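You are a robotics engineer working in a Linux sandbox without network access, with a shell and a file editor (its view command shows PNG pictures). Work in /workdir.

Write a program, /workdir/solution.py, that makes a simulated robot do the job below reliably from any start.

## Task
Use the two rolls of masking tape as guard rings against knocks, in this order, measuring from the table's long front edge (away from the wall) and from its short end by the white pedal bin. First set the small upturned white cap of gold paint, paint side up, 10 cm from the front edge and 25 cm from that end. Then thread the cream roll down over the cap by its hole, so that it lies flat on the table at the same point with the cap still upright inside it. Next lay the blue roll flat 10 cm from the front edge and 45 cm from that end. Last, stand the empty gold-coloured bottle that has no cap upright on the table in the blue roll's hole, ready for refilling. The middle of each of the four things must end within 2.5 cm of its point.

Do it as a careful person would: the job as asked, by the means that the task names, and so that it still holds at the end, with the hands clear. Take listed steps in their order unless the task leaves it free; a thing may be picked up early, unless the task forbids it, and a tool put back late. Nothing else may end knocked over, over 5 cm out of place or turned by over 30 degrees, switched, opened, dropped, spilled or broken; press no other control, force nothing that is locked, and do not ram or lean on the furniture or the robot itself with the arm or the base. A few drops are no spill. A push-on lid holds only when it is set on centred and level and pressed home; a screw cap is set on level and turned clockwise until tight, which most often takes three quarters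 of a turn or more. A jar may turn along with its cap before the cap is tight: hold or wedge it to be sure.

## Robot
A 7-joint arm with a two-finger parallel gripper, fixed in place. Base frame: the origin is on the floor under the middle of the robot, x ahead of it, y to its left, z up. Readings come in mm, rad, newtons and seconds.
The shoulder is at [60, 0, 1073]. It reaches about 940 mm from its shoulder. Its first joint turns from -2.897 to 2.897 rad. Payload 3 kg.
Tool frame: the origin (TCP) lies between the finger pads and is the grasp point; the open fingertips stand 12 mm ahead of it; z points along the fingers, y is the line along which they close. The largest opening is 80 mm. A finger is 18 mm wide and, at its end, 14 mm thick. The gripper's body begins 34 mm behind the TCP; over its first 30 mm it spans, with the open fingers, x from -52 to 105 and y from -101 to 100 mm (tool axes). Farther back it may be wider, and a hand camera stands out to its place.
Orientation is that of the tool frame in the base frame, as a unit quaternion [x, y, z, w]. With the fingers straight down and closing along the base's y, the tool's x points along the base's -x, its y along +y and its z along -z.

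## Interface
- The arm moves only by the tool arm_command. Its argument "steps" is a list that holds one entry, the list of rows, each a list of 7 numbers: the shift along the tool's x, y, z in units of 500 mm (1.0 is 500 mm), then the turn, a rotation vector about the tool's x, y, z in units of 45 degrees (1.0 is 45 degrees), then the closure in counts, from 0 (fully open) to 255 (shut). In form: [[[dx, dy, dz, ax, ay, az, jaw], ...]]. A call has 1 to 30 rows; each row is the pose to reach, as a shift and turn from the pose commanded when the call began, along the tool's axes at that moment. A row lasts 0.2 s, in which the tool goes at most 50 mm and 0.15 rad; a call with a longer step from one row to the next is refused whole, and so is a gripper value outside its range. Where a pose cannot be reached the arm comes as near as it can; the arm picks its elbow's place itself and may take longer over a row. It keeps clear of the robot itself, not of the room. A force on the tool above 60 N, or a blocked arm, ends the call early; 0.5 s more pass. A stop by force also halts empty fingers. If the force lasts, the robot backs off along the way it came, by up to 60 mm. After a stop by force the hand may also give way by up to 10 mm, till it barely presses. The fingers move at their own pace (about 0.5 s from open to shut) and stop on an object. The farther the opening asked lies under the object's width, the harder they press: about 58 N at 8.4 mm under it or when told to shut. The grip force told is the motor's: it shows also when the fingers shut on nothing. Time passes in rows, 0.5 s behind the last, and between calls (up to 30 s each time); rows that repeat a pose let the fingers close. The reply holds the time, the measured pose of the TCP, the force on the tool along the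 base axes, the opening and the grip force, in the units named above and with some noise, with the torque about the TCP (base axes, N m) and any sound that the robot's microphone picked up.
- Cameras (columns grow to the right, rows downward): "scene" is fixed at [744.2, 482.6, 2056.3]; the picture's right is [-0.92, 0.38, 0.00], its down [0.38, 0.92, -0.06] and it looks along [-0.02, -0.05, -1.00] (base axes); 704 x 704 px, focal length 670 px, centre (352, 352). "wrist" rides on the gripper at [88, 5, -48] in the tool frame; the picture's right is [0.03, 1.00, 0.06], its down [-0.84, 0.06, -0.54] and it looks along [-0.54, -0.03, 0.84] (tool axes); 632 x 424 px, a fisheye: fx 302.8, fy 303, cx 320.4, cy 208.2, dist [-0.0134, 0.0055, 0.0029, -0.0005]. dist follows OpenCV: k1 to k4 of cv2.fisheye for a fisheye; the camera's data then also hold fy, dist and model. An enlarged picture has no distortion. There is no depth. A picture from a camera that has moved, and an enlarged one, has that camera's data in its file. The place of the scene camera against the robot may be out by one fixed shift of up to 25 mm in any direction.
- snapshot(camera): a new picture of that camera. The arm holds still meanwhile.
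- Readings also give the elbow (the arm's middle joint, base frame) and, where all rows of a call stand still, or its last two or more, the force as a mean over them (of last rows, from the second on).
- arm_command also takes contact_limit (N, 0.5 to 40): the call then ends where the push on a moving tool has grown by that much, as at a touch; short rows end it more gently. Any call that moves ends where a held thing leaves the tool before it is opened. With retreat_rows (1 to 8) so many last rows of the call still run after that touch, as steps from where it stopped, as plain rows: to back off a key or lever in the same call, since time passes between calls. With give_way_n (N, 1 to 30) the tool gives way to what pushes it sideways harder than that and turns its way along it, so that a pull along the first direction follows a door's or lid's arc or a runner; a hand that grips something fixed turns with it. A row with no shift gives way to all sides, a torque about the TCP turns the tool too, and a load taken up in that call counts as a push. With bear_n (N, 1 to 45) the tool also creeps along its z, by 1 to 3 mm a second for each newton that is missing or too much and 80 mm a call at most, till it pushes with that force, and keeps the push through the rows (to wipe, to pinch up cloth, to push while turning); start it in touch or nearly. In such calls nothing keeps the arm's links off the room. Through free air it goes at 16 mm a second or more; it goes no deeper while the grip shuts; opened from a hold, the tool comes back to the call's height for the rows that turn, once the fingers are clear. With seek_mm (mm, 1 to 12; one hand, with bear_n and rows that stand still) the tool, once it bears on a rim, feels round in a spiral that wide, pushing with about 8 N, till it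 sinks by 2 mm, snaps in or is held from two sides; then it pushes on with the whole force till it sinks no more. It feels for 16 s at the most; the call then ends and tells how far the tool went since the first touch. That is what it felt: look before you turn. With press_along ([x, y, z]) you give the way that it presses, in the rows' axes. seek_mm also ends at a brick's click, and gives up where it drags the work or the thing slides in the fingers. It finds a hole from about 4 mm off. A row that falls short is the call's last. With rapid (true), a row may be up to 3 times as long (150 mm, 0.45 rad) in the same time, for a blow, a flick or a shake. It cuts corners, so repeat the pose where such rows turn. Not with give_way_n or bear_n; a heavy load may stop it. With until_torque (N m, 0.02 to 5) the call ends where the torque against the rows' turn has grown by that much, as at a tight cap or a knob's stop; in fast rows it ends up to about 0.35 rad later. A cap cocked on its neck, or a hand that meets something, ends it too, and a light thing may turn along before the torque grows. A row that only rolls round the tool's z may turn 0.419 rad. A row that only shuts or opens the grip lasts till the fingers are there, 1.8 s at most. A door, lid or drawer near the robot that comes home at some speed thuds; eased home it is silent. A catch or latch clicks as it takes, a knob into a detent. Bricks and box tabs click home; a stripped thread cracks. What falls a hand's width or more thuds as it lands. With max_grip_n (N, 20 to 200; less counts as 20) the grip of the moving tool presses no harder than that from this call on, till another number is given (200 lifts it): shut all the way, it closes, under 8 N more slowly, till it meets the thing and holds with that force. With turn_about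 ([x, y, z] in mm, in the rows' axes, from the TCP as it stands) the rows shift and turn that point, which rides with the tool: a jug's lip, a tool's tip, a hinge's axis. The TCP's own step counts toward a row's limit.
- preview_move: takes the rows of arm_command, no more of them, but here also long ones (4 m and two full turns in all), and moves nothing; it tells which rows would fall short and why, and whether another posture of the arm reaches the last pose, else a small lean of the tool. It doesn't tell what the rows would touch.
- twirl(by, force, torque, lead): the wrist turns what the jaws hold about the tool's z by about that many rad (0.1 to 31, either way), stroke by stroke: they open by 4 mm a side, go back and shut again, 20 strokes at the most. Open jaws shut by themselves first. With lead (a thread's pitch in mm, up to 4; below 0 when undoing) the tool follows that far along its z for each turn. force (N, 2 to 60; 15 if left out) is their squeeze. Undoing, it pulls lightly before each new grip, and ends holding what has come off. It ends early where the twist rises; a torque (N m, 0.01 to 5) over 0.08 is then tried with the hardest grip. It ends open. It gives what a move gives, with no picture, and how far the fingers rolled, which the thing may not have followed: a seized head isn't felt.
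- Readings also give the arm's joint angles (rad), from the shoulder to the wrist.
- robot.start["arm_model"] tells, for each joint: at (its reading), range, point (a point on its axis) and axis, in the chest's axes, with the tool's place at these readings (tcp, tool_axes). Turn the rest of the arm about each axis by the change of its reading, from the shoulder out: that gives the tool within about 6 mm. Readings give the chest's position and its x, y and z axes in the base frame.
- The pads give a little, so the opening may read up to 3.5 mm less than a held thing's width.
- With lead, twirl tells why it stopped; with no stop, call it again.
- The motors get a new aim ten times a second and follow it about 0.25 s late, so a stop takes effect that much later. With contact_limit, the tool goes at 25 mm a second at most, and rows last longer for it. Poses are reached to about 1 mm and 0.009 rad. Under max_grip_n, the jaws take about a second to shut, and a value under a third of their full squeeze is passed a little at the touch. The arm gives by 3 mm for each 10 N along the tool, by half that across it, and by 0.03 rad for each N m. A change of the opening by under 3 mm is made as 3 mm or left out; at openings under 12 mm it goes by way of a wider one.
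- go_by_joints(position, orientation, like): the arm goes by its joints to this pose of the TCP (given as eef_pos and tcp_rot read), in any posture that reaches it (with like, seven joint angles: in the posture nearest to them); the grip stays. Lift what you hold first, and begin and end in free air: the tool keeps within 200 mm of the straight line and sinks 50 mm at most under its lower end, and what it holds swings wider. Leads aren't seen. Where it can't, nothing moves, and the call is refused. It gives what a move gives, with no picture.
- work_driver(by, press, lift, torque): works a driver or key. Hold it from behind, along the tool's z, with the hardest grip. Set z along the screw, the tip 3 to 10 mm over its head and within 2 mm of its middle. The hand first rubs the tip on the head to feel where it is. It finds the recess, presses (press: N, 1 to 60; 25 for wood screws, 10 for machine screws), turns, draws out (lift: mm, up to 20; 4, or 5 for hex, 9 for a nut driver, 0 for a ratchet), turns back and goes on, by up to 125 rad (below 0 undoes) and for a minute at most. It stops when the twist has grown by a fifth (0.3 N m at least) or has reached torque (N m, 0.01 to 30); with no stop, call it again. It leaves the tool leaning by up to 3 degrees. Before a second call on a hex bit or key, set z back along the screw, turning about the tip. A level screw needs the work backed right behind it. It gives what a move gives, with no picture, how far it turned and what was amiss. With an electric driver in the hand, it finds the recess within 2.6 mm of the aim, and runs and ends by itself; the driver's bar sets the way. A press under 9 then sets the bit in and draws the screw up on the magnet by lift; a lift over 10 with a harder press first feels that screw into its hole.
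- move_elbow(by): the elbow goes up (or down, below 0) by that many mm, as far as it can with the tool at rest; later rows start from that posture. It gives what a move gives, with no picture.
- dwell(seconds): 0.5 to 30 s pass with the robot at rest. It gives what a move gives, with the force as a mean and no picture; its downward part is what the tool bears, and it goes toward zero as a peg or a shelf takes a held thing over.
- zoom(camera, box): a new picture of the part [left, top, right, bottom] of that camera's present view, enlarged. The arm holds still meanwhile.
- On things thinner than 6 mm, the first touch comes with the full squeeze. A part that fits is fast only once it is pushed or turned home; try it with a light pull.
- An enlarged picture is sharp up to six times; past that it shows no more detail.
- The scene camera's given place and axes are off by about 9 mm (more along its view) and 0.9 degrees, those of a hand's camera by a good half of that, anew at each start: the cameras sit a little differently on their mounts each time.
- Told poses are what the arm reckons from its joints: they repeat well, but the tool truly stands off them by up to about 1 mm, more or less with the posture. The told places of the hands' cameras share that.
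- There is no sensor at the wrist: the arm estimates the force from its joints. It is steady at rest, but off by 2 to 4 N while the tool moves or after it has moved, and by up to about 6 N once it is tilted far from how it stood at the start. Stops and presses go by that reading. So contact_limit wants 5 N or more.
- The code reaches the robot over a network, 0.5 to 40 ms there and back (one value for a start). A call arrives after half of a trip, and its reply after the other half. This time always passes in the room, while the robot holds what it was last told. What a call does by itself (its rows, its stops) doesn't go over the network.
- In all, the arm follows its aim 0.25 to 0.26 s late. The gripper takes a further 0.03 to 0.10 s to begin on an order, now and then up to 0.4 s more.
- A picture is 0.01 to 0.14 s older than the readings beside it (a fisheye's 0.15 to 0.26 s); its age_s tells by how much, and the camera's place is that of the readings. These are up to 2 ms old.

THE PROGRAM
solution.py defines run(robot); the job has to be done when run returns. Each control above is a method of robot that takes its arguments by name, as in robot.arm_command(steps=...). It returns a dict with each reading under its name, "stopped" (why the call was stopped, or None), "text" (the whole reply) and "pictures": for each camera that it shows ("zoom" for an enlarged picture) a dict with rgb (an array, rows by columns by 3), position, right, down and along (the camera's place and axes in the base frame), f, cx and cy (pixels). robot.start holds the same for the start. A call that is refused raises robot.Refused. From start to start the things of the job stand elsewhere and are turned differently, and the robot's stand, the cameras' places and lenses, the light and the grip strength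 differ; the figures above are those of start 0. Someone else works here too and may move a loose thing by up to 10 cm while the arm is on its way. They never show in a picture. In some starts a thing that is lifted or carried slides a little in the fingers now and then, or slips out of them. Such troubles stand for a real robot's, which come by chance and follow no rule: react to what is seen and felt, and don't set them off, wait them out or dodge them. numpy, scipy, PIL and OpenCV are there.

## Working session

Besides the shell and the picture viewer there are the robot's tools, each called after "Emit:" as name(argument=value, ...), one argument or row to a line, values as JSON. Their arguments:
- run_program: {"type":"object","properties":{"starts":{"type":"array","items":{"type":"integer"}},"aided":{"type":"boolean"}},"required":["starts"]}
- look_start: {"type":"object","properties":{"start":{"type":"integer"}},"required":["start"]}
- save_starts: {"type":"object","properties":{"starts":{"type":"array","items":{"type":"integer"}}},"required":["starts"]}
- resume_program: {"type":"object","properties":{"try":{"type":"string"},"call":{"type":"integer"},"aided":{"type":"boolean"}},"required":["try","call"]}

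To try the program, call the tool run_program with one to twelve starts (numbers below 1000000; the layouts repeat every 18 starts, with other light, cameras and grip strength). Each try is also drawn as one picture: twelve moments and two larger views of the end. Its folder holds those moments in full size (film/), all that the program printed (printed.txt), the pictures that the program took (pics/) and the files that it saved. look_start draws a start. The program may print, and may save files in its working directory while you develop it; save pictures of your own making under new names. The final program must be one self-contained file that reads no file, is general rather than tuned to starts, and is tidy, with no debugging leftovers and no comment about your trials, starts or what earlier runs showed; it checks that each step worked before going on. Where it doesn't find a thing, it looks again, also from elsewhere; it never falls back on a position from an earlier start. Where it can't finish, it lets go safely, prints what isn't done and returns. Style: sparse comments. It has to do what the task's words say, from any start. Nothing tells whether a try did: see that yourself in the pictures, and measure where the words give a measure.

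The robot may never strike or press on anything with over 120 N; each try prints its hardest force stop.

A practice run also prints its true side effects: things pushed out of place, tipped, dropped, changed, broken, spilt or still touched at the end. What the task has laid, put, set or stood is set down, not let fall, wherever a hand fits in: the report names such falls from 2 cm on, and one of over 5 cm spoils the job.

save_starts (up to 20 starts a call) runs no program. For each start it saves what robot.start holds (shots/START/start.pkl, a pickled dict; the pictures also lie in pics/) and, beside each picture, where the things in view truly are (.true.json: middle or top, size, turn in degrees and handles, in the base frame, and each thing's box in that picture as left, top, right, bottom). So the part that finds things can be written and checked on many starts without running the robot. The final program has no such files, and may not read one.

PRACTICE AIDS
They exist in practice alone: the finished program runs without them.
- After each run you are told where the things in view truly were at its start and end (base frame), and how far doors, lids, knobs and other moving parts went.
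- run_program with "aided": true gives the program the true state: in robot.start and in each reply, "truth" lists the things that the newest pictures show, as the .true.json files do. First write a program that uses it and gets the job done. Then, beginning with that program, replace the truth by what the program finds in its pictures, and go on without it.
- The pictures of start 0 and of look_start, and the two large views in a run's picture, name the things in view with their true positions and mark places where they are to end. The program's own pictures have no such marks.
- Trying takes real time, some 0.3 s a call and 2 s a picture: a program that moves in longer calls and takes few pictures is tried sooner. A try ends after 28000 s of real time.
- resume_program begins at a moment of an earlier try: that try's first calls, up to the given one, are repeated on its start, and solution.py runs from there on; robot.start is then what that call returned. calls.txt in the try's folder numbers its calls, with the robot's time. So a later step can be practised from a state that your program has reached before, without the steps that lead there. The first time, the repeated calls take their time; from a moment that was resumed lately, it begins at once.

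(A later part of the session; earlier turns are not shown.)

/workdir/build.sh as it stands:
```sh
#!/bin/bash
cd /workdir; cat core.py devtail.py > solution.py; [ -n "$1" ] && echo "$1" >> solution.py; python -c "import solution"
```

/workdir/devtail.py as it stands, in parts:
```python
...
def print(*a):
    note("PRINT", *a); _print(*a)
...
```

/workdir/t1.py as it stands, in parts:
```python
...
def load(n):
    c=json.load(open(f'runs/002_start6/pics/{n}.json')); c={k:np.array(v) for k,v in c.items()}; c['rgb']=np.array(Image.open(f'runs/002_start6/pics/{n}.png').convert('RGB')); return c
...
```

Emit:
run_program(
  starts=[202,203,204,205,206,207,208,209,210,211,212,213],
  aided=false,
)

```text
start 202: the program ran to its end; ended at 288 s after 166 calls; force stops 0; side effects: none; picture: runs/035_start202/film.png
truly, at the start (base frame, mm): upturned cap of gold paint middle [469.0, 530.0, 775.0], turned -80.0 degrees; bare front strip top [796.0, 478.0, 766.0], turned 3.0 degrees; masking tape middle [158.0, 556.0, 779.0], turned -7.0 degrees; masking tape middle [668.0, 519.0, 779.0], turned -35.0 degrees; empty uncapped paint bottle middle [530.0, 553.0, 814.0], turned -29.0 degrees; wooden stir stick middle [193.0, 642.0, 767.0], turned 2.0 degrees; stubby yellow brush middle [133.0, 651.0, 772.0], turned 16.0 degrees; turntable plate middle [404.0, 709.0, 809.0], turned to 0.0 degrees (shut 0.0, open 360.0); turntable stand middle [404.0, 709.0, 783.0], turned 49.0 degrees; fine black brush middle [132.0, 727.0, 769.0], turned 13.0 degrees
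truly, at the end (base frame, mm): upturned cap of gold paint middle [266.0, 426.0, 775.0], turned -50.0 degrees; bare front strip top [796.0, 478.0, 766.0], turned 3.0 degrees; masking tape middle [277.0, 425.0, 779.0], turned -9.0 degrees; masking tape middle [469.0, 437.0, 779.0], turned -35.0 degrees; empty uncapped paint bottle middle [469.0, 438.0, 814.0], turned -30.0 degrees; white mixing cup middle [561.0, 660.0, 782.0], turned 16.0 degrees; turntable plate middle [404.0, 709.0, 809.0], turned to 0.0 degrees (shut 0.0, open 360.0); turntable stand middle [404.0, 709.0, 783.0], turned 49.0 degrees; wooden stir stick middle [193.0, 642.0, 767.0], turned 2.0 degrees; gold paint bottle cap middle [539.0, 837.0, 858.0], turned 16.0 degrees; stubby yellow brush middle [133.0, 651.0, 772.0], turned 16.0 degrees; gold paint bottle middle [539.0, 837.0, 814.0], turned 16.0 degrees; rinse jar middle [450.0, 846.0, 811.0], turned 2.0 degrees
truly, parts that move: turntable plate turns from 0 (shut) to 360 (open) degrees: 0 at the start, 0 to 0 on the way, 0 at the end
Starting again with the bottle: the blue roll is not where it was.
Done: the cap stands in the cream roll and the bottle in the blue roll, each at its point.

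start 203: the program ran to its end; ended at 257 s after 137 calls; force stops 0; side effects: none; picture: runs/035_start203/film.png
truly, at the start (base frame, mm): upturned cap of gold paint middle [620.0, 351.0, 767.0], turned -44.0 degrees; bare front strip top [903.0, 419.0, 758.0], turned -2.0 degrees; masking tape middle [270.0, 502.0, 771.0], turned -162.0 degrees; masking tape middle [834.0, 435.0, 771.0], turned -63.0 degrees; empty uncapped paint bottle middle [567.0, 542.0, 806.0], turned 23.0 degrees; stubby yellow brush middle [241.0, 646.0, 764.0], turned -8.0 degrees; wooden stir stick middle [298.0, 602.0, 759.0], turned -21.0 degrees; fine black brush middle [282.0, 692.0, 761.0], turned -6.0 degrees; wide red brush middle [300.0, 752.0, 763.0], turned -6.0 degrees
truly, at the end (base frame, mm): upturned cap of gold paint middle [373.0, 411.0, 767.0], turned -44.0 degrees; bare front strip top [903.0, 419.0, 758.0], turned -2.0 degrees; masking tape middle [375.0, 402.0, 771.0], turned -161.0 degrees; masking tape middle [572.0, 404.0, 771.0], turned -65.0 degrees; empty uncapped paint bottle middle [572.0, 404.0, 806.0], turned 23.0 degrees; turntable plate middle [532.0, 668.0, 800.0], turned to 0.0 degrees (shut 0.0, open 360.0); turntable stand middle [532.0, 668.0, 775.0], turned 38.0 degrees; white mixing cup middle [699.0, 691.0, 774.0], turned 31.0 degrees; wooden stir stick middle [298.0, 602.0, 759.0], turned -21.0 degrees; gold paint bottle cap middle [681.0, 811.0, 850.0], turned 64.0 degrees; blue mixing cup middle [462.0, 788.0, 774.0], turned 26.0 degrees; fine black brush middle [282.0, 692.0, 761.0], turned -6.0 degrees; stubby yellow brush middle [241.0, 646.0, 764.0], turned -8.0 degrees; gold paint bottle middle [681.0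, 811.0, 806.0], turned 64.0 degrees
truly, parts that move: turntable plate turns from 0 (shut) to 360 (open) degrees: 0 at the start, 0 to 0 on the way, 0 at the end
Done: the cap stands in the cream roll and the bottle in the blue roll, each at its point.

start 204: the program ran to its end; ended at 221 s after 123 calls; force stops 0; side effects: none; picture: runs/035_start204/film.png
truly, at the start (base frame, mm): upturned cap of gold paint middle [412.0, 470.0, 764.0], turned 143.0 degrees; bare front strip top [808.0, 412.0, 755.0], turned 1.0 degrees; masking tape middle [104.0, 505.0, 768.0], turned 27.0 degrees; masking tape middle [499.0, 419.0, 768.0], turned -88.0 degrees; empty uncapped paint bottle middle [619.0, 519.0, 803.0], turned -59.0 degrees; wooden stir stick middle [199.0, 559.0, 756.0], turned -39.0 degrees; stubby yellow brush middle [215.0, 639.0, 761.0], turned 4.0 degrees; fine black brush middle [172.0, 680.0, 758.0], turned 0.0 degrees; wide red brush middle [171.0, 725.0, 760.0], turned 4.0 degrees
truly, at the end (base frame, mm): upturned cap of gold paint middle [276.0, 376.0, 764.0], turned 143.0 degrees; bare front strip top [808.0, 412.0, 755.0], turned 1.0 degrees; masking tape middle [273.0, 368.0, 768.0], turned 10.0 degrees; masking tape middle [479.0, 380.0, 768.0], turned -90.0 degrees; empty uncapped paint bottle middle [479.0, 380.0, 803.0], turned -59.0 degrees; turntable plate middle [440.0, 647.0, 798.0], turned to 0.0 degrees (shut 0.0, open 360.0); white mixing cup middle [601.0, 592.0, 771.0], turned -54.0 degrees; turntable stand middle [440.0, 647.0, 772.0], turned 10.0 degrees; wooden stir stick middle [199.0, 559.0, 756.0], turned -39.0 degrees; stubby yellow brush middle [215.0, 639.0, 761.0], turned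 4.0 degrees; gold paint bottle cap middle [546.0, 790.0, 847.0], turned -31.0 degrees; gold paint bottle middle [546.0, 790.0, 803.0], turned -31.0 degrees; fine black brush middle [172.0, 680.0, 758.0], turned 0.0 degrees
truly, parts that move: turntable plate turns from 0 (shut) to 360 (open) degrees: 0 at the start, 0 to 0 on the way, 0 at the end
Done: the cap stands in the cream roll and the bottle in the blue roll, each at its point.

start 205: the program ran to its end; ended at 218 s after 123 calls; force stops 0; side effects: none; picture: runs/035_start205/film.png
truly, at the start (base frame, mm): upturned cap of gold paint middle [400.0, 426.0, 761.0], turned -154.0 degrees; bare front strip top [828.0, 466.0, 752.0], turned 4.0 degrees; masking tape middle [170.0, 494.0, 764.0], turned 53.0 degrees; masking tape middle [511.0, 484.0, 764.0], turned 120.0 degrees; empty uncapped paint bottle middle [740.0, 555.0, 799.0], turned -139.0 degrees
truly, at the end (base frame, mm): upturned cap of gold paint middle [300.0, 403.0, 761.0], turned -154.0 degrees; bare front strip top [828.0, 466.0, 752.0], turned 4.0 degrees; masking tape middle [309.0, 405.0, 764.0], turned 53.0 degrees; masking tape middle [500.0, 417.0, 764.0], turned 121.0 degrees; empty uncapped paint bottle middle [496.0, 414.0, 799.0], turned -139.0 degrees; turntable plate middle [447.0, 688.0, 794.0], turned to -0.0 degrees (shut 0.0, open 360.0); turntable stand middle [447.0, 688.0, 769.0], turned 21.0 degrees; white mixing cup middle [615.0, 700.0, 768.0], turned -6.0 degrees; wooden stir stick middle [184.0, 580.0, 752.0], turned -15.0 degrees; gold paint bottle cap middle [553.0, 816.0, 844.0], turned 22.0 degrees; gold paint bottle middle [553.0, 816.0, 800.0], turned 22.0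 degrees; fine black brush middle [196.0, 694.0, 754.0], turned -10.0 degrees; rinse jar middle [437.0, 841.0, 797.0], turned 37.0 degrees
truly, parts that move: turntable plate turns from 0 (shut) to 360 (open) degrees: -0 at the start, -0 to -0 on the way, -0 at the end
Done: the cap stands in the cream roll and the bottle in the blue roll, each at its point.

start 206: the program ran to its end; ended at 209 s after 117 calls; force stops 0; side effects: none; picture: runs/035_start206/film.png
truly, at the start (base frame, mm): upturned cap of gold paint middle [750.0, -138.0, 777.0], turned 132.0 degrees; bare front strip top [900.0, -413.0, 767.0], turned -51.0 degrees; masking tape middle [559.0, 177.0, 780.0], turned 60.0 degrees; masking tape middle [865.0, -239.0, 780.0], turned -160.0 degrees; empty uncapped paint bottle middle [754.0, -67.0, 815.0], turned -45.0 degrees; wooden stir stick middle [647.0, 134.0, 768.0], turned -100.0 degrees; stubby yellow brush middle [717.0, 176.0, 774.0], turned -72.0 degrees; fine black brush middle [725.0, 254.0, 770.0], turned -52.0 degrees
truly, at the end (base frame, mm): upturned cap of gold paint middle [549.0, -14.0, 777.0], turned 132.0 degrees; bare front strip top [900.0, -413.0, 767.0], turned -51.0 degrees; masking tape middle [541.0, -17.0, 780.0], turned 64.0 degrees; masking tape middle [675.0, -169.0, 780.0], turned -157.0 degrees; empty uncapped paint bottle middle [674.0, -169.0, 815.0], turned -44.0 degrees; turntable plate middle [864.0, 32.0, 810.0], turned to -0.0 degrees (shut 0.0, open 360.0); turntable stand middle [864.0, 32.0, 784.0], turned -29.0 degrees; wooden stir stick middle [647.0, 134.0, 768.0], turned -100.0 degrees; stubby yellow brush middle [717.0, 176.0, 774.0], turned -72.0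 degrees; white mixing cup middle [996.0, -70.0, 784.0], turned -81.0 degrees; gold paint bottle cap middle [1041.0, 2.0, 859.0], turned -55.0 degrees; gold paint bottle middle [1041.0, 2.0, 815.0], turned -55.0 degrees; fine black brush middle [725.0, 254.0, 770.0], turned -52.0 degrees; wide red brush middle [789.0, 243.0, 772.0], turned -47.0 degrees
truly, parts that move: turntable plate turns from 0 (shut) to 360 (open) degrees: -0 at the start, -0 to -0 on the way, -0 at the end
Done: the cap stands in the cream roll and the bottle in the blue roll, each at its point.

start 207: the program ran to its end; ended at 207 s after 117 calls; force stops 0; side effects: none; picture: runs/035_start207/film.png
truly, at the start (base frame, mm): upturned cap of gold paint middle [477.0, 421.0, 775.0], turned 72.0 degrees; bare front strip top [868.0, 461.0, 766.0], turned 2.0 degrees; masking tape middle [213.0, 517.0, 778.0], turned 173.0 degrees; masking tape middle [616.0, 466.0, 778.0], turned 83.0 degrees; empty uncapped paint bottle middle [339.0, 557.0, 813.0], turned 162.0 degrees; wooden stir stick middle [262.0, 622.0, 766.0], turned -18.0 degrees; stubby yellow brush middle [241.0, 661.0, 772.0], turned -2.0 degrees
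truly, at the end (base frame, mm): upturned cap of gold paint middle [338.0, 424.0, 775.0], turned 42.0 degrees; bare front strip top [868.0, 461.0, 766.0], turned 2.0 degrees; masking tape middle [345.0, 419.0, 778.0], turned 175.0 degrees; masking tape middle [539.0, 428.0, 778.0], turned 83.0 degrees; empty uncapped paint bottle middle [539.0, 428.0, 813.0], turned 162.0 degrees; turntable plate middle [482.0, 688.0, 808.0], turned to 0.0 degrees (shut 0.0, open 360.0); turntable stand middle [482.0, 688.0, 783.0], turned 36.0 degrees; white mixing cup middle [660.0, 669.0, 782.0], turned -9.0 degrees; wooden stir stick middle [262.0, 622.0, 766.0], turned -18.0 degrees; stubby yellow brush middle [241.0, 661.0, 772.0], turned -2.0 degrees; gold paint bottle cap middle [610.0, 844.0, 858.0], turned 52.0 degrees; blue mixing cup middle [403.0, 805.0, 782.0], turned -47.0 degrees; fine black brush middle [270.0, 731.0, 768.0], turned 4.0 degrees; gold paint bottle middle [610.0, 844.0, 814.0], turned 52.0 degrees
truly, parts that move: turntable plate turns from 0 (shut) to 360 (open) degrees: 0 at the start, 0 to 0 on the way, 0 at the end
Done: the cap stands in the cream roll and the bottle in the blue roll, each at its point.

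start 208: the program ran to its end; ended at 204 s after 117 calls; force stops 1, the hardest at 60 N; side effects: none; picture: runs/035_start208/film.png
truly, at the start (base frame, mm): upturned cap of gold paint middle [448.0, 471.0, 779.0], turned -141.0 degrees; bare front strip top [760.0, 451.0, 769.0], turned 6.0 degrees; masking tape middle [56.0, 448.0, 782.0], turned 35.0 degrees; masking tape middle [598.0, 500.0, 782.0], turned 52.0 degrees; empty uncapped paint bottle middle [601.0, 355.0, 817.0], turned -125.0 degrees; turntable plate middle [359.0, 645.0, 812.0], turned to -0.0 degrees (shut 0.0, open 360.0); wooden stir stick middle [142.0, 518.0, 770.0], turned -18.0 degrees; turntable stand middle [359.0, 645.0, 786.0], turned -51.0 degrees
truly, at the end (base frame, mm): upturned cap of gold paint middle [233.0, 369.0, 779.0], turned -141.0 degrees; bare front strip top [760.0, 451.0, 769.0], turned 6.0 degrees; masking tape middle [244.0, 372.0, 782.0], turned 36.0 degrees; masking tape middle [432.0, 390.0, 782.0], turned 50.0 degrees; empty uncapped paint bottle middle [432.0, 389.0, 817.0], turned -124.0 degrees; turntable plate middle [359.0, 645.0, 812.0], turned to -0.0 degrees (shut 0.0, open 360.0); turntable stand middle [359.0, 645.0, 786.0], turned -51.0 degrees; white mixing cup middle [532.0, 645.0, 786.0], turned 66.0 degrees; wooden stir stick middle [142.0, 518.0, 770.0], turned -18.0 degrees; stubby yellow brush middle [140.0, 603.0, 776.0], turned -19.0 degrees; gold paint bottle cap middle [490.0, 800.0, 861.0], turned -31.0 degrees; rinse jar middle [372.0, 793.0, 814.0], turned -14.0 degrees; gold paint bottle middle [490.0, 800.0, 817.0], turned -31.0 degrees
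truly, parts that move: turntable plate turns from 0 (shut) to 360 (open) degrees: -0 at the start, -0 to -0 on the way, -0 at the end
Done: the cap stands in the cream roll and the bottle in the blue roll, each at its point.

start 209: the program ran to its end; ended at 241 s after 135 calls; force stops 0; side effects: none; picture: runs/035_start209/film.png
truly, at the start (base frame, mm): upturned cap of gold paint middle [547.0, 417.0, 776.0], turned -179.0 degrees; bare front strip top [815.0, 420.0, 766.0], turned 2.0 degrees; masking tape middle [189.0, 489.0, 778.0], turned -63.0 degrees; masking tape middle [716.0, 422.0, 778.0], turned 159.0 degrees; empty uncapped paint bottle middle [619.0, 530.0, 814.0], turned 71.0 degrees
truly, at the end (base frame, mm): upturned cap of gold paint middle [286.0, 379.0, 776.0], turned -178.0 degrees; bare front strip top [815.0, 420.0, 766.0], turned 2.0 degrees; masking tape middle [295.0, 377.0, 778.0], turned -62.0 degrees; masking tape middle [485.0, 384.0, 778.0], turned 144.0 degrees; empty uncapped paint bottle middle [485.0, 385.0, 814.0], turned 71.0 degrees; turntable plate middle [444.0, 646.0, 809.0], turned to 0.0 degrees (shut 0.0, open 360.0); turntable stand middle [444.0, 646.0, 783.0], turned 5.0 degrees; white mixing cup middle [571.0, 709.0, 783.0], turned 43.0 degrees; gold paint bottle cap middle [562.0, 786.0, 858.0], turned -12.0 degrees; stubby yellow brush middle [162.0, 601.0, 773.0], turned 3.0 degrees; gold paint bottle middle [562.0, 786.0, 814.0], turned -12.0 degrees; wooden stir stick middle [145.0, 574.0, 767.0], turned 13.0 degrees; black timer case middle [760.0, 689.0, 810.0], turned -37.0 degrees
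truly, parts that move: turntable plate turns from 0 (shut) to 360 (open) degrees: 0 at the start, 0 to 0 on the way, 0 at the end
Starting again with the blue roll: the blue roll is not where it was.
Done: the cap stands in the cream roll and the bottle in the blue roll, each at its point.

start 210: the program ran to its end; ended at 223 s after 121 calls; force stops 0; side effects: none; picture: runs/035_start210/film.png
truly, at the start (base frame, mm): upturned cap of gold paint middle [567.0, 349.0, 776.0], turned 137.0 degrees; bare front strip top [857.0, 412.0, 767.0], turned -2.0 degrees; masking tape middle [173.0, 491.0, 779.0], turned 12.0 degrees; masking tape middle [708.0, 376.0, 779.0], turned 98.0 degrees; empty uncapped paint bottle middle [411.0, 369.0, 815.0], turned -107.0 degrees; stubby yellow brush middle [232.0, 617.0, 773.0], turned 27.0 degrees; wooden stir stick middle [283.0, 576.0, 768.0], turned 61.0 degrees; fine black brush middle [274.0, 702.0, 770.0], turned -3.0 degrees; wide red brush middle [236.0, 755.0, 772.0], turned 1.0 degrees
truly, at the end (base frame, mm): upturned cap of gold paint middle [326.0, 401.0, 776.0], turned 108.0 degrees; bare front strip top [857.0, 412.0, 767.0], turned -2.0 degrees; masking tape middle [321.0, 394.0, 779.0], turned -77.0 degrees; masking tape middle [526.0, 395.0, 779.0], turned 143.0 degrees; empty uncapped paint bottle middle [527.0, 396.0, 815.0], turned -107.0 degrees; turntable plate middle [496.0, 665.0, 810.0], turned to 0.0 degrees (shut 0.0, open 360.0); turntable stand middle [496.0, 665.0, 784.0], turned -1.0 degrees; wooden stir stick middle [283.0, 576.0, 768.0], turned 61.0 degrees; white mixing cup middle [614.0, 702.0, 783.0], turned 45.0 degrees; stubby yellow brush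 middle [232.0, 617.0, 773.0], turned 27.0 degrees; gold paint bottle cap middle [613.0, 789.0, 859.0], turned 26.0 degrees; fine black brush middle [274.0, 702.0, 770.0], turned -3.0 degrees; gold paint bottle middle [613.0, 789.0, 815.0], turned 26.0 degrees
truly, parts that move: turntable plate turns from 0 (shut) to 360 (open) degrees: 0 at the start, 0 to 0 on the way, 0 at the end
Done: the cap stands in the cream roll and the bottle in the blue roll, each at its point.

start 211: the program ran to its end; ended at 251 s after 143 calls; force stops 0; side effects: none; picture: runs/035_start211/film.png
truly, at the start (base frame, mm): upturned cap of gold paint middle [359.0, 472.0, 769.0], turned -43.0 degrees; bare front strip top [782.0, 520.0, 759.0], turned 5.0 degrees; masking tape middle [247.0, 552.0, 772.0], turned 31.0 degrees; masking tape middle [788.0, 516.0, 772.0], turned 168.0 degrees; empty uncapped paint bottle middle [349.0, 581.0, 807.0], turned 52.0 degrees
truly, at the end (base frame, mm): upturned cap of gold paint middle [254.0, 452.0, 769.0], turned -43.0 degrees; bare front strip top [782.0, 520.0, 759.0], turned 5.0 degrees; masking tape middle [245.0, 449.0, 772.0], turned 3.0 degrees; masking tape middle [451.0, 470.0, 772.0], turned 170.0 degrees; empty uncapped paint bottle middle [452.0, 468.0, 807.0], turned 52.0 degrees; white mixing cup middle [502.0, 690.0, 776.0], turned 61.0 degrees; turntable plate middle [382.0, 743.0, 802.0], turned to -0.0 degrees (shut 0.0, open 360.0); turntable stand middle [382.0, 743.0, 777.0], turned 47.0 degrees; gold paint bottle cap middle [498.0, 868.0, 852.0], turned 1.0 degrees; stubby yellow brush middle [132.0, 687.0, 766.0], turned 10.0 degrees; blue mixing cup middle [333.0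, 843.0, 776.0], turned 28.0 degrees; gold paint bottle middle [498.0, 868.0, 808.0], turned 1.0 degrees; wooden stir stick middle [87.0, 609.0, 760.0], turned -1.0 degrees
truly, parts that move: turntable plate turns from 0 (shut) to 360 (open) degrees: -0 at the start, -0 to -0 on the way, -0 at the end
Done: the cap stands in the cream roll and the bottle in the blue roll, each at its point.

start 212: the program ran to its end; ended at 213 s after 117 calls; force stops 0; side effects: none; picture: runs/035_start212/film.png
truly, at the start (base frame, mm): upturned cap of gold paint middle [598.0, 344.0, 774.0], turned -1.0 degrees; bare front strip top [874.0, 342.0, 765.0], turned -2.0 degrees; masking tape middle [244.0, 453.0, 777.0], turned -64.0 degrees; masking tape middle [797.0, 364.0, 777.0], turned -80.0 degrees; empty uncapped paint bottle middle [383.0, 473.0, 813.0], turned -176.0 degrees; wooden stir stick middle [279.0, 551.0, 766.0], turned -6.0 degrees; turntable plate middle [518.0, 608.0, 808.0], turned to 0.0 degrees (shut 0.0, open 360.0); white mixing cup middle [607.0, 535.0, 782.0], turned 55.0 degrees
truly, at the end (base frame, mm): upturned cap of gold paint middle [333.0, 341.0, 774.0], turned -1.0 degrees; bare front strip top [874.0, 342.0, 765.0], turned -2.0 degrees; masking tape middle [336.0, 333.0, 777.0], turned -66.0 degrees; masking tape middle [532.0, 330.0, 777.0], turned -73.0 degrees; empty uncapped paint bottle middle [532.0, 329.0, 813.0], turned -176.0 degrees; white mixing cup middle [607.0, 535.0, 782.0], turned 55.0 degrees; turntable plate middle [518.0, 608.0, 808.0], turned to 0.0 degrees (shut 0.0, open 360.0); turntable stand middle [518.0, 608.0, 782.0], turned 9.0 degrees; wooden stir stick middle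 [279.0, 551.0, 766.0], turned -6.0 degrees; gold paint bottle cap middle [638.0, 721.0, 857.0], turned 44.0 degrees; rinse jar middle [543.0, 731.0, 810.0], turned -38.0 degrees; stubby yellow brush middle [231.0, 594.0, 771.0], turned -9.0 degrees; gold paint bottle middle [638.0, 721.0, 813.0], turned 44.0 degrees; fine black brush middle [254.0, 643.0, 768.0], turned -3.0 degrees
truly, parts that move: turntable plate turns from 0 (shut) to 360 (open) degrees: 0 at the start, 0 to 0 on the way, 0 at the end
Done: the cap stands in the cream roll and the bottle in the blue roll, each at its point.

start 213: the program ran to its end; ended at 247 s after 139 calls; force stops 0; side effects: none; picture: runs/035_start213/film.png
truly, at the start (base frame, mm): upturned cap of gold paint middle [621.0, 353.0, 770.0], turned -149.0 degrees; bare front strip top [901.0, 352.0, 761.0], turned -5.0 degrees; masking tape middle [222.0, 489.0, 773.0], turned -42.0 degrees; masking tape middle [768.0, 393.0, 773.0], turned 73.0 degrees; empty uncapped paint bottle middle [446.0, 509.0, 809.0], turned 63.0 degrees
truly, at the end (base frame, mm): upturned cap of gold paint middle [371.0, 370.0, 770.0], turned -150.0 degrees; bare front strip top [901.0, 352.0, 761.0], turned -5.0 degrees; masking tape middle [361.0, 370.0, 773.0], turned -40.0 degrees; masking tape middle [569.0, 353.0, 773.0], turned 74.0 degrees; empty uncapped paint bottle middle [570.0, 352.0, 809.0], turned 64.0 degrees; turntable plate middle [557.0, 633.0, 804.0], turned to 0.0 degrees (shut 0.0, open 360.0); turntable stand middle [557.0, 633.0, 778.0], turned -20.0 degrees; white mixing cup middle [715.0, 647.0, 777.0], turned -46.0 degrees; wooden stir stick middle [324.0, 598.0, 762.0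], turned 33.0 degrees; gold paint bottle cap middle [677.0, 748.0, 853.0], turned 14.0 degrees; fine black brush middle [314.0, 671.0, 764.0], turned -12.0 degrees; gold paint bottle middle [677.0, 748.0, 809.0], turned 14.0 degrees; stubby yellow brush middle [245.0, 606.0, 767.0], turned 23.0 degrees; rinse jar middle [559.0, 768.0, 806.0], turned 39.0 degrees
truly, parts that move: turntable plate turns from 0 (shut) to 360 (open) degrees: 0 at the start, 0 to 0 on the way, 0 at the end
Starting again with the cream roll: the cream roll is not where it was.
Done: the cap stands in the cream roll and the bottle in the blue roll, each at its point.
```

```bash
cd /workdir && cat > ends.py <<'EOF'
import numpy as np,sys
def chk(rows):
    for s,(sx,sy,a),*p in rows:
        R=np.array([[np.cos(np.radians(a)),np.sin(np.radians(a))],[-np.sin(np.radians(a)),np.cos(np.radians(a))]])
        uv=(np.array(p)-(sx,sy))@R.T+(780,125)
        e=uv-[(250,100),(250,100),(450,100),(450,100)]
        print(s,np.linalg.norm(e,axis=1).round(),'bottle du,dv',e[3].round())
if __name__=="__main__": chk([
(202,(796,478,3),(266,426),(277,425),(469,437),(469,438)),
(203,(903,419,-2),(373,411),(375,402),(572,404),(572,404)),
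(204,(808,412,1),(276,376),(273,368),(479,380),(479,380)),
(205,(828,466,4),(300,403),(309,405),(500,417),(496,414)),
(206,(900,-413,-51),(549,-14),(541,-17),(675,-169),(674,-169)),
(207,(868,461,2),(338,424),(345,419),(539,428),(539,428)),
(208,(760,451,6),(233,369),(244,372),(432,390),(432,389)),
(209,(815,420,2),(286,379),(295,377),(485,384),(485,385)),
(210,(857,412,-2),(326,401),(321,394),(526,395),(527,396)),
(211,(782,520,5),(254,452),(245,449),(451,470),(452,468)),
(212,(874,342,-2),(333,341),(336,333),(532,330),(532,329)),
(213,(901,352,-5),(371,370),(361,370),(569,353),(570,352))])
EOF
python ends.py; paste <(cut -c1-60 runs/035_start208/calls.txt) <(cut -c1-60 runs/028_start100/calls.txt) | awk '{d1=$2-p1; d2=$6-p2; p1=$2; p2=$6; if ((d1-d2)>0.6||(d2-d1)>0.6) print $1,$2,$4,d1,d2}'; ls runs/035_start208/pics | head -70 | tr '\n' ' '
```

```text
202 [2. 9. 2. 3.] bottle du,dv [1. 2.]
203 [ 2. 11.  2.  2.] bottle du,dv [-0. -2.]
204 [ 3. 11.  1.  1.] bottle du,dv [ 0. -1.]
205 [2. 8. 1. 6.] bottle du,dv [-5. -4.]
206 [3. 6. 4. 3.] bottle du,dv [-2.  3.]
207 [7. 6. 4. 4.] bottle du,dv [0. 4.]
208 [3. 9. 3. 4.] bottle du,dv [-3. -2.]
209 [2. 9. 1. 2.] bottle du,dv [-1.  2.]
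210 [ 5. 13.  4.  3.] bottle du,dv [ 1. -3.]
211 [ 4. 11.  6.  4.] bottle du,dv [-3.  2.]
212 [12.  8. 11. 11.] bottle du,dv [-11.   0.]
213 [ 3. 10.  3.  4.] bottle du,dv [ 0. -4.]
25 60.4 arm_command 15.7 15.1
52 110.5 arm_command 2.2 3.2
000_scene.json 000_scene.png 000_wrist.json 000_wrist.png 002_wrist.json 002_wrist.png 005_wrist.json 005_wrist.png 007_wrist.json 007_wrist.png 009_wrist.json 009_wrist.png 012_wrist.json 012_wrist.png 014_wrist.json 014_wrist.png 017_wrist.json 017_wrist.png 019_wrist.json 019_wrist.png 022_wrist.json 022_wrist.png 024_wrist.json 024_wrist.png 027_wrist.json 027_wrist.png 029_wrist.json 029_wrist.png 032_wrist.json 032_wrist.png 034_wrist.json 034_wrist.png 046_wrist.json 046_wrist.png 049_wrist.json 049_wrist.png 056_wrist.json 056_wrist.png 065_wrist.json 065_wrist.png 068_wrist.json 068_wrist.png 072_wrist.json 072_wrist.png 075_wrist.json 075_wrist.png 080_wrist.json 080_wrist.png 082_wrist.json 082_wrist.png 092_wrist.json 092_wrist.png 094_wrist.json 094_wrist.png 098_wrist.json 098_wrist.png 101_wrist.json 101_wrist.png 107_wrist.json 107_wrist.png 116_wrist.json 116_wrist.png 120_wrist.json 120_wrist.png 123_wrist.json 123_wrist.png 131_wrist.json 131_wrist.png 140_wrist.json 140_wrist.png 
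```

View /workdir/runs/035_start208/film.png

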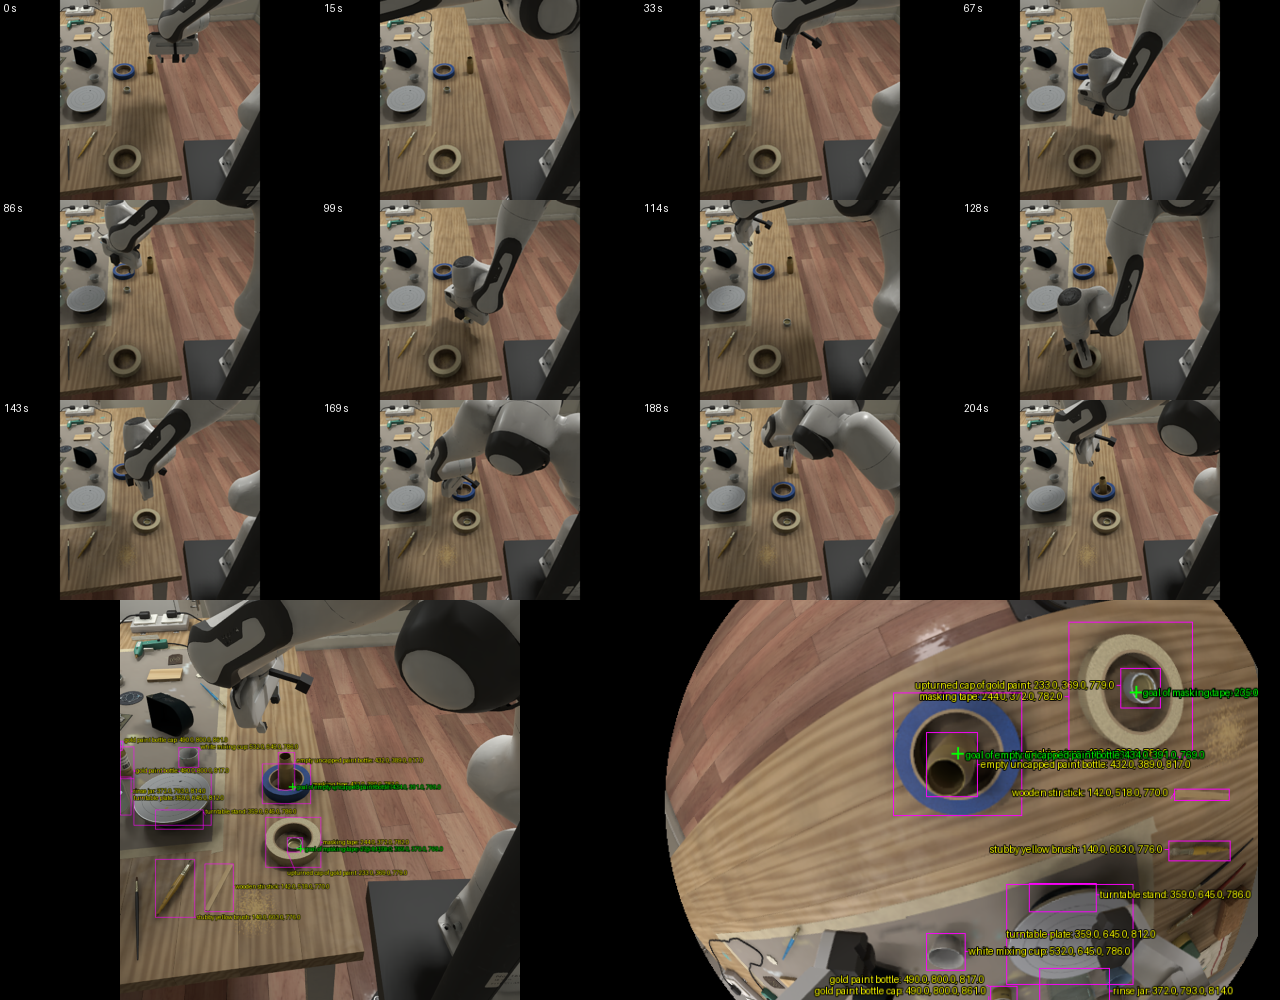

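```bash
cd /workdir && cp solution.py solution_final2.py && ./build.sh && sed -n 20,58p runs/035_start208/calls.txt | tr '\n' ';'
```

```text
20 36.5 s snapshot;21 41.5 s arm_command;22 41.5 s snapshot;23 44.7 s arm_command;24 44.7 s snapshot;25 60.4 s arm_command;26 60.4 s snapshot;27 64.0 s arm_command;28 64.0 s snapshot;29 67.1 s arm_command;30 68.5 s arm_command;31 71.6 s arm_command;32 73.9 s arm_command;33 75.8 s arm_command;34 77.5 s arm_command;35 85.5 s arm_command;36 86.6 s arm_command;37 86.7 s snapshot;38 88.5 s arm_command;39 89.8 s arm_command;40 89.8 s snapshot;41 92.5 s arm_command;42 94.2 s arm_command;43 95.6 s arm_command;44 98.7 s arm_command;45 98.7 s snapshot;46 100.3 s arm_command;47 102.5 s arm_command;48 103.8 s arm_command;49 105.5 s arm_command;50 107.0 s arm_command;51 108.3 s arm_command;52 110.5 s arm_command;53 110.5 s snapshot;54 114.1 s arm_command;55 114.1 s snapshot;56 119.1 s arm_command;57 120.2 s arm_command;58 120.2 s snapshot;
```

Emit:
run_program(
  starts=[208,212],
  aided=true,
)

```text
start 208: the program ran to its end; ended at 204 s after 117 calls; force stops 0; side effects: none; picture: runs/036_start208/film.png
truly, at the start (base frame, mm): upturned cap of gold paint middle [448.0, 471.0, 779.0], turned -141.0 degrees; bare front strip top [760.0, 451.0, 769.0], turned 6.0 degrees; masking tape middle [56.0, 448.0, 782.0], turned 35.0 degrees; masking tape middle [598.0, 500.0, 782.0], turned 52.0 degrees; empty uncapped paint bottle middle [601.0, 355.0, 817.0], turned -125.0 degrees; turntable plate middle [359.0, 645.0, 812.0], turned to -0.0 degrees (shut 0.0, open 360.0); wooden stir stick middle [142.0, 518.0, 770.0], turned -18.0 degrees; turntable stand middle [359.0, 645.0, 786.0], turned -51.0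 degrees
truly, at the end (base frame, mm): upturned cap of gold paint middle [234.0, 370.0, 779.0], turned -141.0 degrees; bare front strip top [760.0, 451.0, 769.0], turned 6.0 degrees; masking tape middle [242.0, 368.0, 782.0], turned 35.0 degrees; masking tape middle [432.0, 388.0, 782.0], turned 48.0 degrees; empty uncapped paint bottle middle [432.0, 385.0, 817.0], turned -123.0 degrees; turntable plate middle [359.0, 645.0, 812.0], turned to -0.0 degrees (shut 0.0, open 360.0); turntable stand middle [359.0, 645.0, 786.0], turned -51.0 degrees; white mixing cup middle [532.0, 645.0, 786.0], turned 66.0 degrees; wooden stir stick middle [142.0, 518.0, 770.0], turned -18.0 degrees; stubby yellow brush middle [140.0, 603.0, 776.0], turned -19.0 degrees; gold paint bottle cap middle [490.0, 800.0, 861.0], turned -31.0 degrees; rinse jar middle [372.0, 793.0, 814.0], turned -14.0 degrees; gold paint bottle middle [490.0, 800.0, 817.0], turned -31.0 degrees
truly, parts that move: turntable plate turns from 0 (shut) to 360 (open) degrees: -0 at the start, -0 to -0 on the way, -0 at the end
Done: the cap stands in the cream roll and the bottle in the blue roll, each at its point.

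start 212: the program ran to its end; ended at 236 s after 137 calls; force stops 0; side effects: none; picture: runs/036_start212/film.png
truly, at the start (base frame, mm): upturned cap of gold paint middle [598.0, 344.0, 774.0], turned -1.0 degrees; bare front strip top [874.0, 342.0, 765.0], turned -2.0 degrees; masking tape middle [244.0, 453.0, 777.0], turned -64.0 degrees; masking tape middle [797.0, 364.0, 777.0], turned -80.0 degrees; empty uncapped paint bottle middle [383.0, 473.0, 813.0], turned -176.0 degrees; wooden stir stick middle [279.0, 551.0, 766.0], turned -6.0 degrees; turntable plate middle [518.0, 608.0, 808.0], turned to 0.0 degrees (shut 0.0, open 360.0); white mixing cup middle [607.0, 535.0, 782.0], turned 55.0 degrees
truly, at the end (base frame, mm): upturned cap of gold paint middle [335.0, 334.0, 774.0], turned -50.0 degrees; bare front strip top [874.0, 342.0, 765.0], turned -2.0 degrees; masking tape middle [339.0, 325.0, 777.0], turned -51.0 degrees; masking tape middle [537.0, 327.0, 777.0], turned -169.0 degrees; empty uncapped paint bottle middle [536.0, 327.0, 813.0], turned 178.0 degrees; white mixing cup middle [607.0, 535.0, 782.0], turned 55.0 degrees; turntable plate middle [518.0, 608.0, 808.0], turned to 0.0 degrees (shut 0.0, open 360.0); turntable stand middle [518.0, 608.0, 782.0], turned 9.0 degrees; wooden stir stick middle [279.0, 551.0, 766.0], turned -6.0 degrees; gold paint bottle cap middle [638.0, 721.0, 857.0], turned 44.0 degrees; rinse jar middle [543.0, 731.0, 810.0], turned -38.0 degrees; stubby yellow brush middle [231.0, 594.0, 771.0], turned -9.0 degrees; gold paint bottle middle [638.0, 721.0, 813.0], turned 44.0 degrees; fine black brush middle [254.0, 643.0, 768.0], turned -3.0 degrees
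truly, parts that move: turntable plate turns from 0 (shut) to 360 (open) degrees: 0 at the start, 0 to 0 on the way, 0 at the end
Starting again with the blue roll: it slipped.
Done: the cap stands in the cream roll and the bottle in the blue roll, each at its point.
```

```bash
cd /workdir && cat > solution.py <<'EOF'
def run(robot):
    print(robot.start["stopped"])
    print(robot.start["text"][:700])
EOF
head -14 runs/036_start212/log.txt | tail -10 | cut -c1-150; grep "touched\|mount" runs/036_start212/log.txt | tail -2
paste <(cut -c1-60 runs/035_start208/calls.txt) <(cut -c1-60 runs/036_start208/calls.txt) | awk '{d1=$2-p1; d2=$6-p2; p1=$2; p2=$6; if ((d1-d2)>0.25||(d2-d1)>0.25) print $1,$2,$4,d1,d2}'
```

```text
[0 1] hint blue roll [804.7 353.3 760. ] s=0.940 fit=0.90
[12 3] mount [ 6.81 -0.34 -1.03] [-0.3   0.07 -0.35] 767.47
[24 6] mount [ 6.18 -0.96  0.36] [-0.4   0.08 -0.27] 765.62
[24 6] edges 2.46 6.49 3.50 9.00 -30.00
[24 6] table [ 83.82 245.64] 357.50 765.62 [337.94 334.64 765.62] [537.75 325.91 765.62]
[24 8] found cap [597.25 344.11 765.62] s=1.014 fit=0.80
[24 10] found cream roll [243.75 453.91 765.62] s=0.970 fit=0.96
[24 12] found blue roll [795.75 363.91 765.62] s=0.962 fit=0.94
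[24 13] found bottle [382.35 472.91 765.62] s=1.000 fit=0.87
[26 17]   view cap [597.25 345.51 765.62] s=1.014 fit=0.93 1.00
[34 17] touched 765.40 -0.22
[34 20] mount [ 6.07 -1.19  0.68] [-0.4   0.09 -0.26] 765.40
25 60.4 arm_command 15.7 14.9
35 85.5 arm_command 8 9.1
52 110.5 arm_command 2.2 3.1
81 152.2 arm_command 1.5 1.8
97 176.6 arm_command 3.3 3
112 198.2 arm_command 1.4 1.1
```

Emit:
resume_program(
  try="035_start208",
  call=52,
)

```text
start 208: the program ran to its end; ended at 110 s after 0 calls; force stops 1, the hardest at 60 N; side effects: none; picture: runs/037_start208/film.png
truly, at the start (base frame, mm): upturned cap of gold paint middle [448.0, 471.0, 779.0], turned -141.0 degrees; bare front strip top [760.0, 451.0, 769.0], turned 6.0 degrees; masking tape middle [56.0, 448.0, 782.0], turned 35.0 degrees; masking tape middle [598.0, 500.0, 782.0], turned 52.0 degrees; empty uncapped paint bottle middle [601.0, 355.0, 817.0], turned -125.0 degrees; turntable plate middle [359.0, 645.0, 812.0], turned to -0.0 degrees (shut 0.0, open 360.0); wooden stir stick middle [142.0, 518.0, 770.0], turned -18.0 degrees; turntable stand middle [359.0, 645.0, 786.0], turned -51.0 degrees
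truly, at the end (base frame, mm): upturned cap of gold paint middle [233.0, 369.0, 779.0], turned -141.0 degrees; masking tape middle [56.0, 448.0, 782.0], turned 35.0 degrees; masking tape middle [598.0, 500.0, 782.0], turned 52.0 degrees; empty uncapped paint bottle middle [601.0, 355.0, 817.0], turned -125.0 degrees; wooden stir stick middle [142.0, 518.0, 770.0], turned -18.0 degrees; stubby yellow brush middle [140.0, 603.0, 776.0], turned -19.0 degrees; fine black brush middle [81.0, 662.0, 772.0], turned 15.0 degrees; wide red brush middle [96.0, 722.0, 774.0], turned 20.0 degrees; sanding block middle [19.0, 800.0, 784.0], turned 96.0 degrees; turntable plate middle [359.0, 645.0, 812.0], turned to -0.0 degrees (shut 0.0, open 360.0)
truly, parts that move: turntable plate turns from 0 (shut) to 360 (open) degrees: -0 at the start, -0 to -0 on the way, -0 at the end
None
t: 110.5
eef_pos: [19.7, 450.1, 1002.3]
tcp_rot: [0.858, -0.504, 0.1, -0.01]
wrist_force: [1.1, 1.8, -0.1]
ft_torque: [-0.04, -0.25, -0.15]
opening: 80.1
gripper_force: 0.0
joint angles: [0.529, -0.351, 1.155, 2.4, 0.173, 0.997, -0.536]
elbow: [-45.1, 25.9, 1381.1]
joints allow a turn about the tool's z of: [0.349, -3.316]
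chest position: [0.1, 0.0, 1073.0]
chest axes: [[1.0, 0.0001, 0.0], [-0.0001, 1.0, 0.0], [0.0, 0.0, 1.0]]
stops so far: 1, the hardest at 60 N
```

Emit:
resume_program(
  try="035_start208",
  call=25,
)

```text
start 208: the program ran to its end; ended at 60 s after 0 calls; force stops 0; side effects: none; picture: runs/038_start208/film.png
truly, at the start (base frame, mm): upturned cap of gold paint middle [448.0, 471.0, 779.0], turned -141.0 degrees; bare front strip top [760.0, 451.0, 769.0], turned 6.0 degrees; masking tape middle [56.0, 448.0, 782.0], turned 35.0 degrees; masking tape middle [598.0, 500.0, 782.0], turned 52.0 degrees; empty uncapped paint bottle middle [601.0, 355.0, 817.0], turned -125.0 degrees; turntable plate middle [359.0, 645.0, 812.0], turned to -0.0 degrees (shut 0.0, open 360.0); wooden stir stick middle [142.0, 518.0, 770.0], turned -18.0 degrees; turntable stand middle [359.0, 645.0, 786.0], turned -51.0 degrees
truly, at the end (base frame, mm): upturned cap of gold paint middle [448.0, 471.0, 779.0], turned -141.0 degrees; bare front strip top [760.0, 451.0, 769.0], turned 6.0 degrees; masking tape middle [56.0, 448.0, 782.0], turned 35.0 degrees; masking tape middle [598.0, 500.0, 782.0], turned 52.0 degrees; empty uncapped paint bottle middle [601.0, 355.0, 817.0], turned -125.0 degrees; white mixing cup middle [532.0, 645.0, 786.0], turned 66.0 degrees; turntable plate middle [359.0, 645.0, 812.0], turned to -0.0 degrees (shut 0.0, open 360.0); black timer case middle [686.0, 715.0, 816.0], turned -33.0 degrees; gold paint bottle cap middle [490.0, 800.0, 861.0], turned -31.0 degrees; turntable stand middle [359.0, 645.0, 786.0], turned -51.0 degrees; gold paint bottle middle [490.0, 800.0, 817.0], turned -31.0 degrees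; rinse jar middle [372.0, 793.0, 814.0], turned -14.0 degrees; small blue brush middle [868.0, 636.0, 773.0], turned -147.0 degrees
truly, parts that move: turntable plate turns from 0 (shut) to 360 (open) degrees: -0 at the start, -0 to -0 on the way, -0 at the end
None
t: 60.4
eef_pos: [562.9, 517.0, 1006.9]
tcp_rot: [-0.582, 0.809, -0.087, 0.004]
wrist_force: [0.6, 0.3, 1.6]
ft_torque: [0.19, -0.11, 0.0]
opening: 80.1
gripper_force: 0.0
joint angles: [0.372, 0.738, 0.689, 1.302, -0.632, 1.333, -0.133]
elbow: [282.9, 142.9, 1264.1]
joints allow a turn about the tool's z of: [2.269, -3.665]
chest position: [0.1, 0.0, 1073.0]
chest axes: [[1.0, 0.0, 0.0], [0.0, 1.0, 0.0], [0.0, 0.0, 1.0]]
```

```bash
cd /workdir && python - <<'EOF'
import pickle,numpy as np
r=pickle.load(open('runs/036_start208/rec.pkl','rb'))
print(r['start']['eef_pos'],r['start']['joint angles'],r['start']['elbow'])
t=0
for i,(k,kw,o) in enumerate(r['calls'][:56],1):
    if k=='arm_command':
        print(i,len(kw['steps'][0]),round(o['t']-t,1),np.round(o['eef_pos']),o['joint angles'],np.round(o['elbow']),(o['stopped'] or '')[:30]); t=o['t']
print(r['calls'][24][2]['text'])
EOF
grep -h " edges " runs/0[123]*/log.txt | awk '{t=$6<0?-$6:$6; a=$7<0?-$7:$7; b=$8<0?-$8:$8; n++; if (t>2.6||a>20||b>20) print $0} END{print n}'
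```

```text
[413.1, 254.7, 977.5] [0.62, -0.199, 0.005, 2.56, 0.002, 0.78, 0.625] [75.1, 11.0, 1399.1]
1 8 3.6 [ 616.  241. 1126.] [0.473, 0.442, -0.087, 1.274, 0.033, 1.808, -0.016] [ 250.   89. 1324.] 
3 15 3.6 [ 345.  308. 1135.] [0.763, -0.365, 0.152, 2.276, -0.206, 1.351, -0.548] [  25.  -16. 1397.] 
5 9 2.4 [ 386.  511. 1125.] [0.827, 0.454, 0.239, 1.271, -0.082, 1.815, 0.065] [ 188.  168. 1322.] 
7 7 2.0 [ 212.  402. 1138.] [0.808, -0.325, 0.279, 2.206, 0.278, 1.415, 0.304] [  26.   -3. 1398.] 
9 12 3.0 [  44.  606. 1125.] [1.185, 0.504, 0.578, 1.26, -0.218, 1.838, 0.147] [  99.  215. 1316.] 
11 15 4.4 [-118.  380. 1136.] [0.021, 0.593, 2.295, 2.236, -0.632, 1.56, -0.155] [ 190.   64. 1365.] 
13 13 4.8 [ -27.  476. 1010.] [0.709, 0.389, 1.222, 1.977, -0.459, 1.557, 0.356] [ 121.  154. 1355.] 
15 21 4.8 [ 244.  480. 1020.] [0.236, 0.215, 0.948, 2.004, 0.044, 1.312, 1.138] [ 156.   92. 1371.] 
17 17 3.9 [ 330.  356. 1061.] [0.281, -0.457, 0.609, 2.532, 0.407, 0.853, -0.789] [ -29.   23. 1386.] 
19 15 3.6 [ 477.  536. 1030.] [0.483, 0.674, 0.613, 1.279, -0.321, 1.504, 0.883] [ 259.  158. 1278.] 
21 22 5.0 [ 535.  405. 1038.] [-0.166, 0.204, 0.925, 2.094, -0.613, 0.649, -0.911] [ 182.   46. 1372.] 
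23 13 3.2 [ 607.  506. 1053.] [0.412, 0.67, 0.599, 1.29, -0.745, 1.267, 0.183] [ 270.  143. 1278.] 
25 6 14.9 [ 563.  516. 1006.] [0.379, 0.735, 0.681, 1.307, -0.641, 1.333, -0.126] [ 282.  144. 1265.] 
27 15 3.8 [  20.  449. 1002.] [0.529, -0.367, 1.157, 2.409, 0.19, 0.99, -0.55] [ -49.   24. 1380.] 
29 12 3.1 [224. 379. 850.] [0.518, 0.086, 0.62, 2.686, -0.126, 0.387, -1.513] [ 118.   88. 1382.] 
30 3 1.5 [223. 379. 850.] [0.518, 0.086, 0.62, 2.688, -0.127, 0.387, -1.511] [ 118.   88. 1382.] 
31 13 3.1 [224. 378. 791.] [0.658, 0.3, 0.401, 2.642, -0.48, 0.248, -1.253] [ 172.  127. 1352.] 
32 13 2.2 [224. 378. 782.] [0.682, 0.333, 0.365, 2.63, -0.555, 0.23, -1.187] [ 178.  134. 1346.] stopped in row 8: the force on
33 7 1.9 [224. 378. 919.] [0.497, -0.169, 0.693, 2.676, 0.185, 0.602, -1.728] [  43.   51. 1395.] 
34 3 1.7 [224. 378. 919.] [0.497, -0.169, 0.693, 2.676, 0.183, 0.602, -1.728] [  43.   51. 1395.] 
35 17 9.1 [448. 471. 919.] [0.501, 0.405, 0.403, 1.97, -0.215, 0.817, 0.141] [ 215.  122. 1334.] 
36 3 1.1 [448. 471. 919.] [0.499, 0.403, 0.403, 1.97, -0.215, 0.815, 0.141] [ 215.  121. 1334.] 
38 5 1.9 [448. 471. 821.] [0.555, 0.588, 0.33, 1.976, -0.316, 0.625, 0.209] [ 250.  149. 1293.] 
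39 3 1.3 [448. 471. 821.] [0.555, 0.588, 0.33, 1.976, -0.316, 0.625, 0.209] [ 250.  149. 1293.] 
41 9 2.6 [448. 472. 786.] [0.578, 0.663, 0.298, 1.957, -0.347, 0.569, 0.23] [ 262.  161. 1274.] 
42 3 1.7 [448. 472. 786.] [0.574, 0.665, 0.304, 1.955, -0.342, 0.574, 0.223] [ 262.  160. 1273.] 
43 4 1.4 [448. 471. 810.] [0.559, 0.611, 0.325, 1.969, -0.319, 0.613, 0.208] [ 254.  152. 1287.] 
44 13 3.2 [234. 370. 811.] [0.651, 0.216, 0.412, 2.677, -0.309, 0.276, 0.469] [ 153.  112. 1365.] 
46 5 1.8 [234. 370. 795.] [0.698, 0.271, 0.349, 2.663, -0.384, 0.239, 0.527] [ 164.  124. 1357.] 
47 9 2.3 [234. 371. 786.] [0.728, 0.304, 0.311, 2.653, -0.422, 0.216, 0.557] [ 170.  132. 1351.] stopped in row 9: the force on
48 3 1.3 [234. 371. 785.] [0.728, 0.304, 0.311, 2.653, -0.424, 0.216, 0.557] [ 170.  132. 1351.] 
49 6 1.7 [234. 371. 830.] [0.606, 0.148, 0.48, 2.69, -0.206, 0.325, 0.396] [ 136.   99. 1375.] 
50 5 1.6 [234. 371. 921.] [0.602, -0.168, 0.55, 2.683, 0.159, 0.606, 0.133] [  49.   45. 1396.] 
51 3 1.3 [234. 371. 921.] [0.602, -0.168, 0.552, 2.683, 0.159, 0.606, 0.133] [  49.   45. 1396.] 
52 13 3.1 [  21.  450. 1001.] [0.922, -0.192, 0.78, 2.403, -0.049, 0.984, -0.363] [  12.   33. 1394.] 
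54 15 3.6 [ 562.  518. 1006.] [0.609, 0.653, 0.33, 1.318, -0.396, 1.26, -0.243] [ 253.  167. 1276.] 
56 16 4.8 [101. 434. 919.] [0.794, -0.087, 0.693, 2.601, 0.098, 0.609, 0.178] [  47.   62. 1393.] 
t: 59.2
eef_pos: [562.8, 515.6, 1005.6]
tcp_rot: [-0.581, 0.808, -0.096, 0.005]
wrist_force: [1.6, 0.8, 0.3]
ft_torque: [-0.04, -0.02, -0.03]
opening: 80.1
gripper_force: 0.1
joint angles: [0.379, 0.735, 0.681, 1.307, -0.641, 1.333, -0.126]
elbow: [282.0, 144.0, 1265.1]
joints allow a turn about the tool's z of: [2.269, -3.665]
chest position: [0.1, 0.0, 1073.0]
chest axes: [[1.0, 0.0, 0.0], [0.0, 1.0, 0.0], [0.0, 0.0, 1.0]]
[24 5] edges 2.90 7.64 2.40 3.00 -21.00
[24 7] edges 3.20 5.93 3.10 4.50 -23.00
[24 7] edges 3.22 5.94 3.00 4.00 -23.00
[24 7] edges 2.92 8.04 2.70 0.50 -19.00
[24 6] edges 3.70 6.02 3.10 11.50 -22.00
[24 6] edges 2.46 6.49 3.50 9.00 -30.00
76
```

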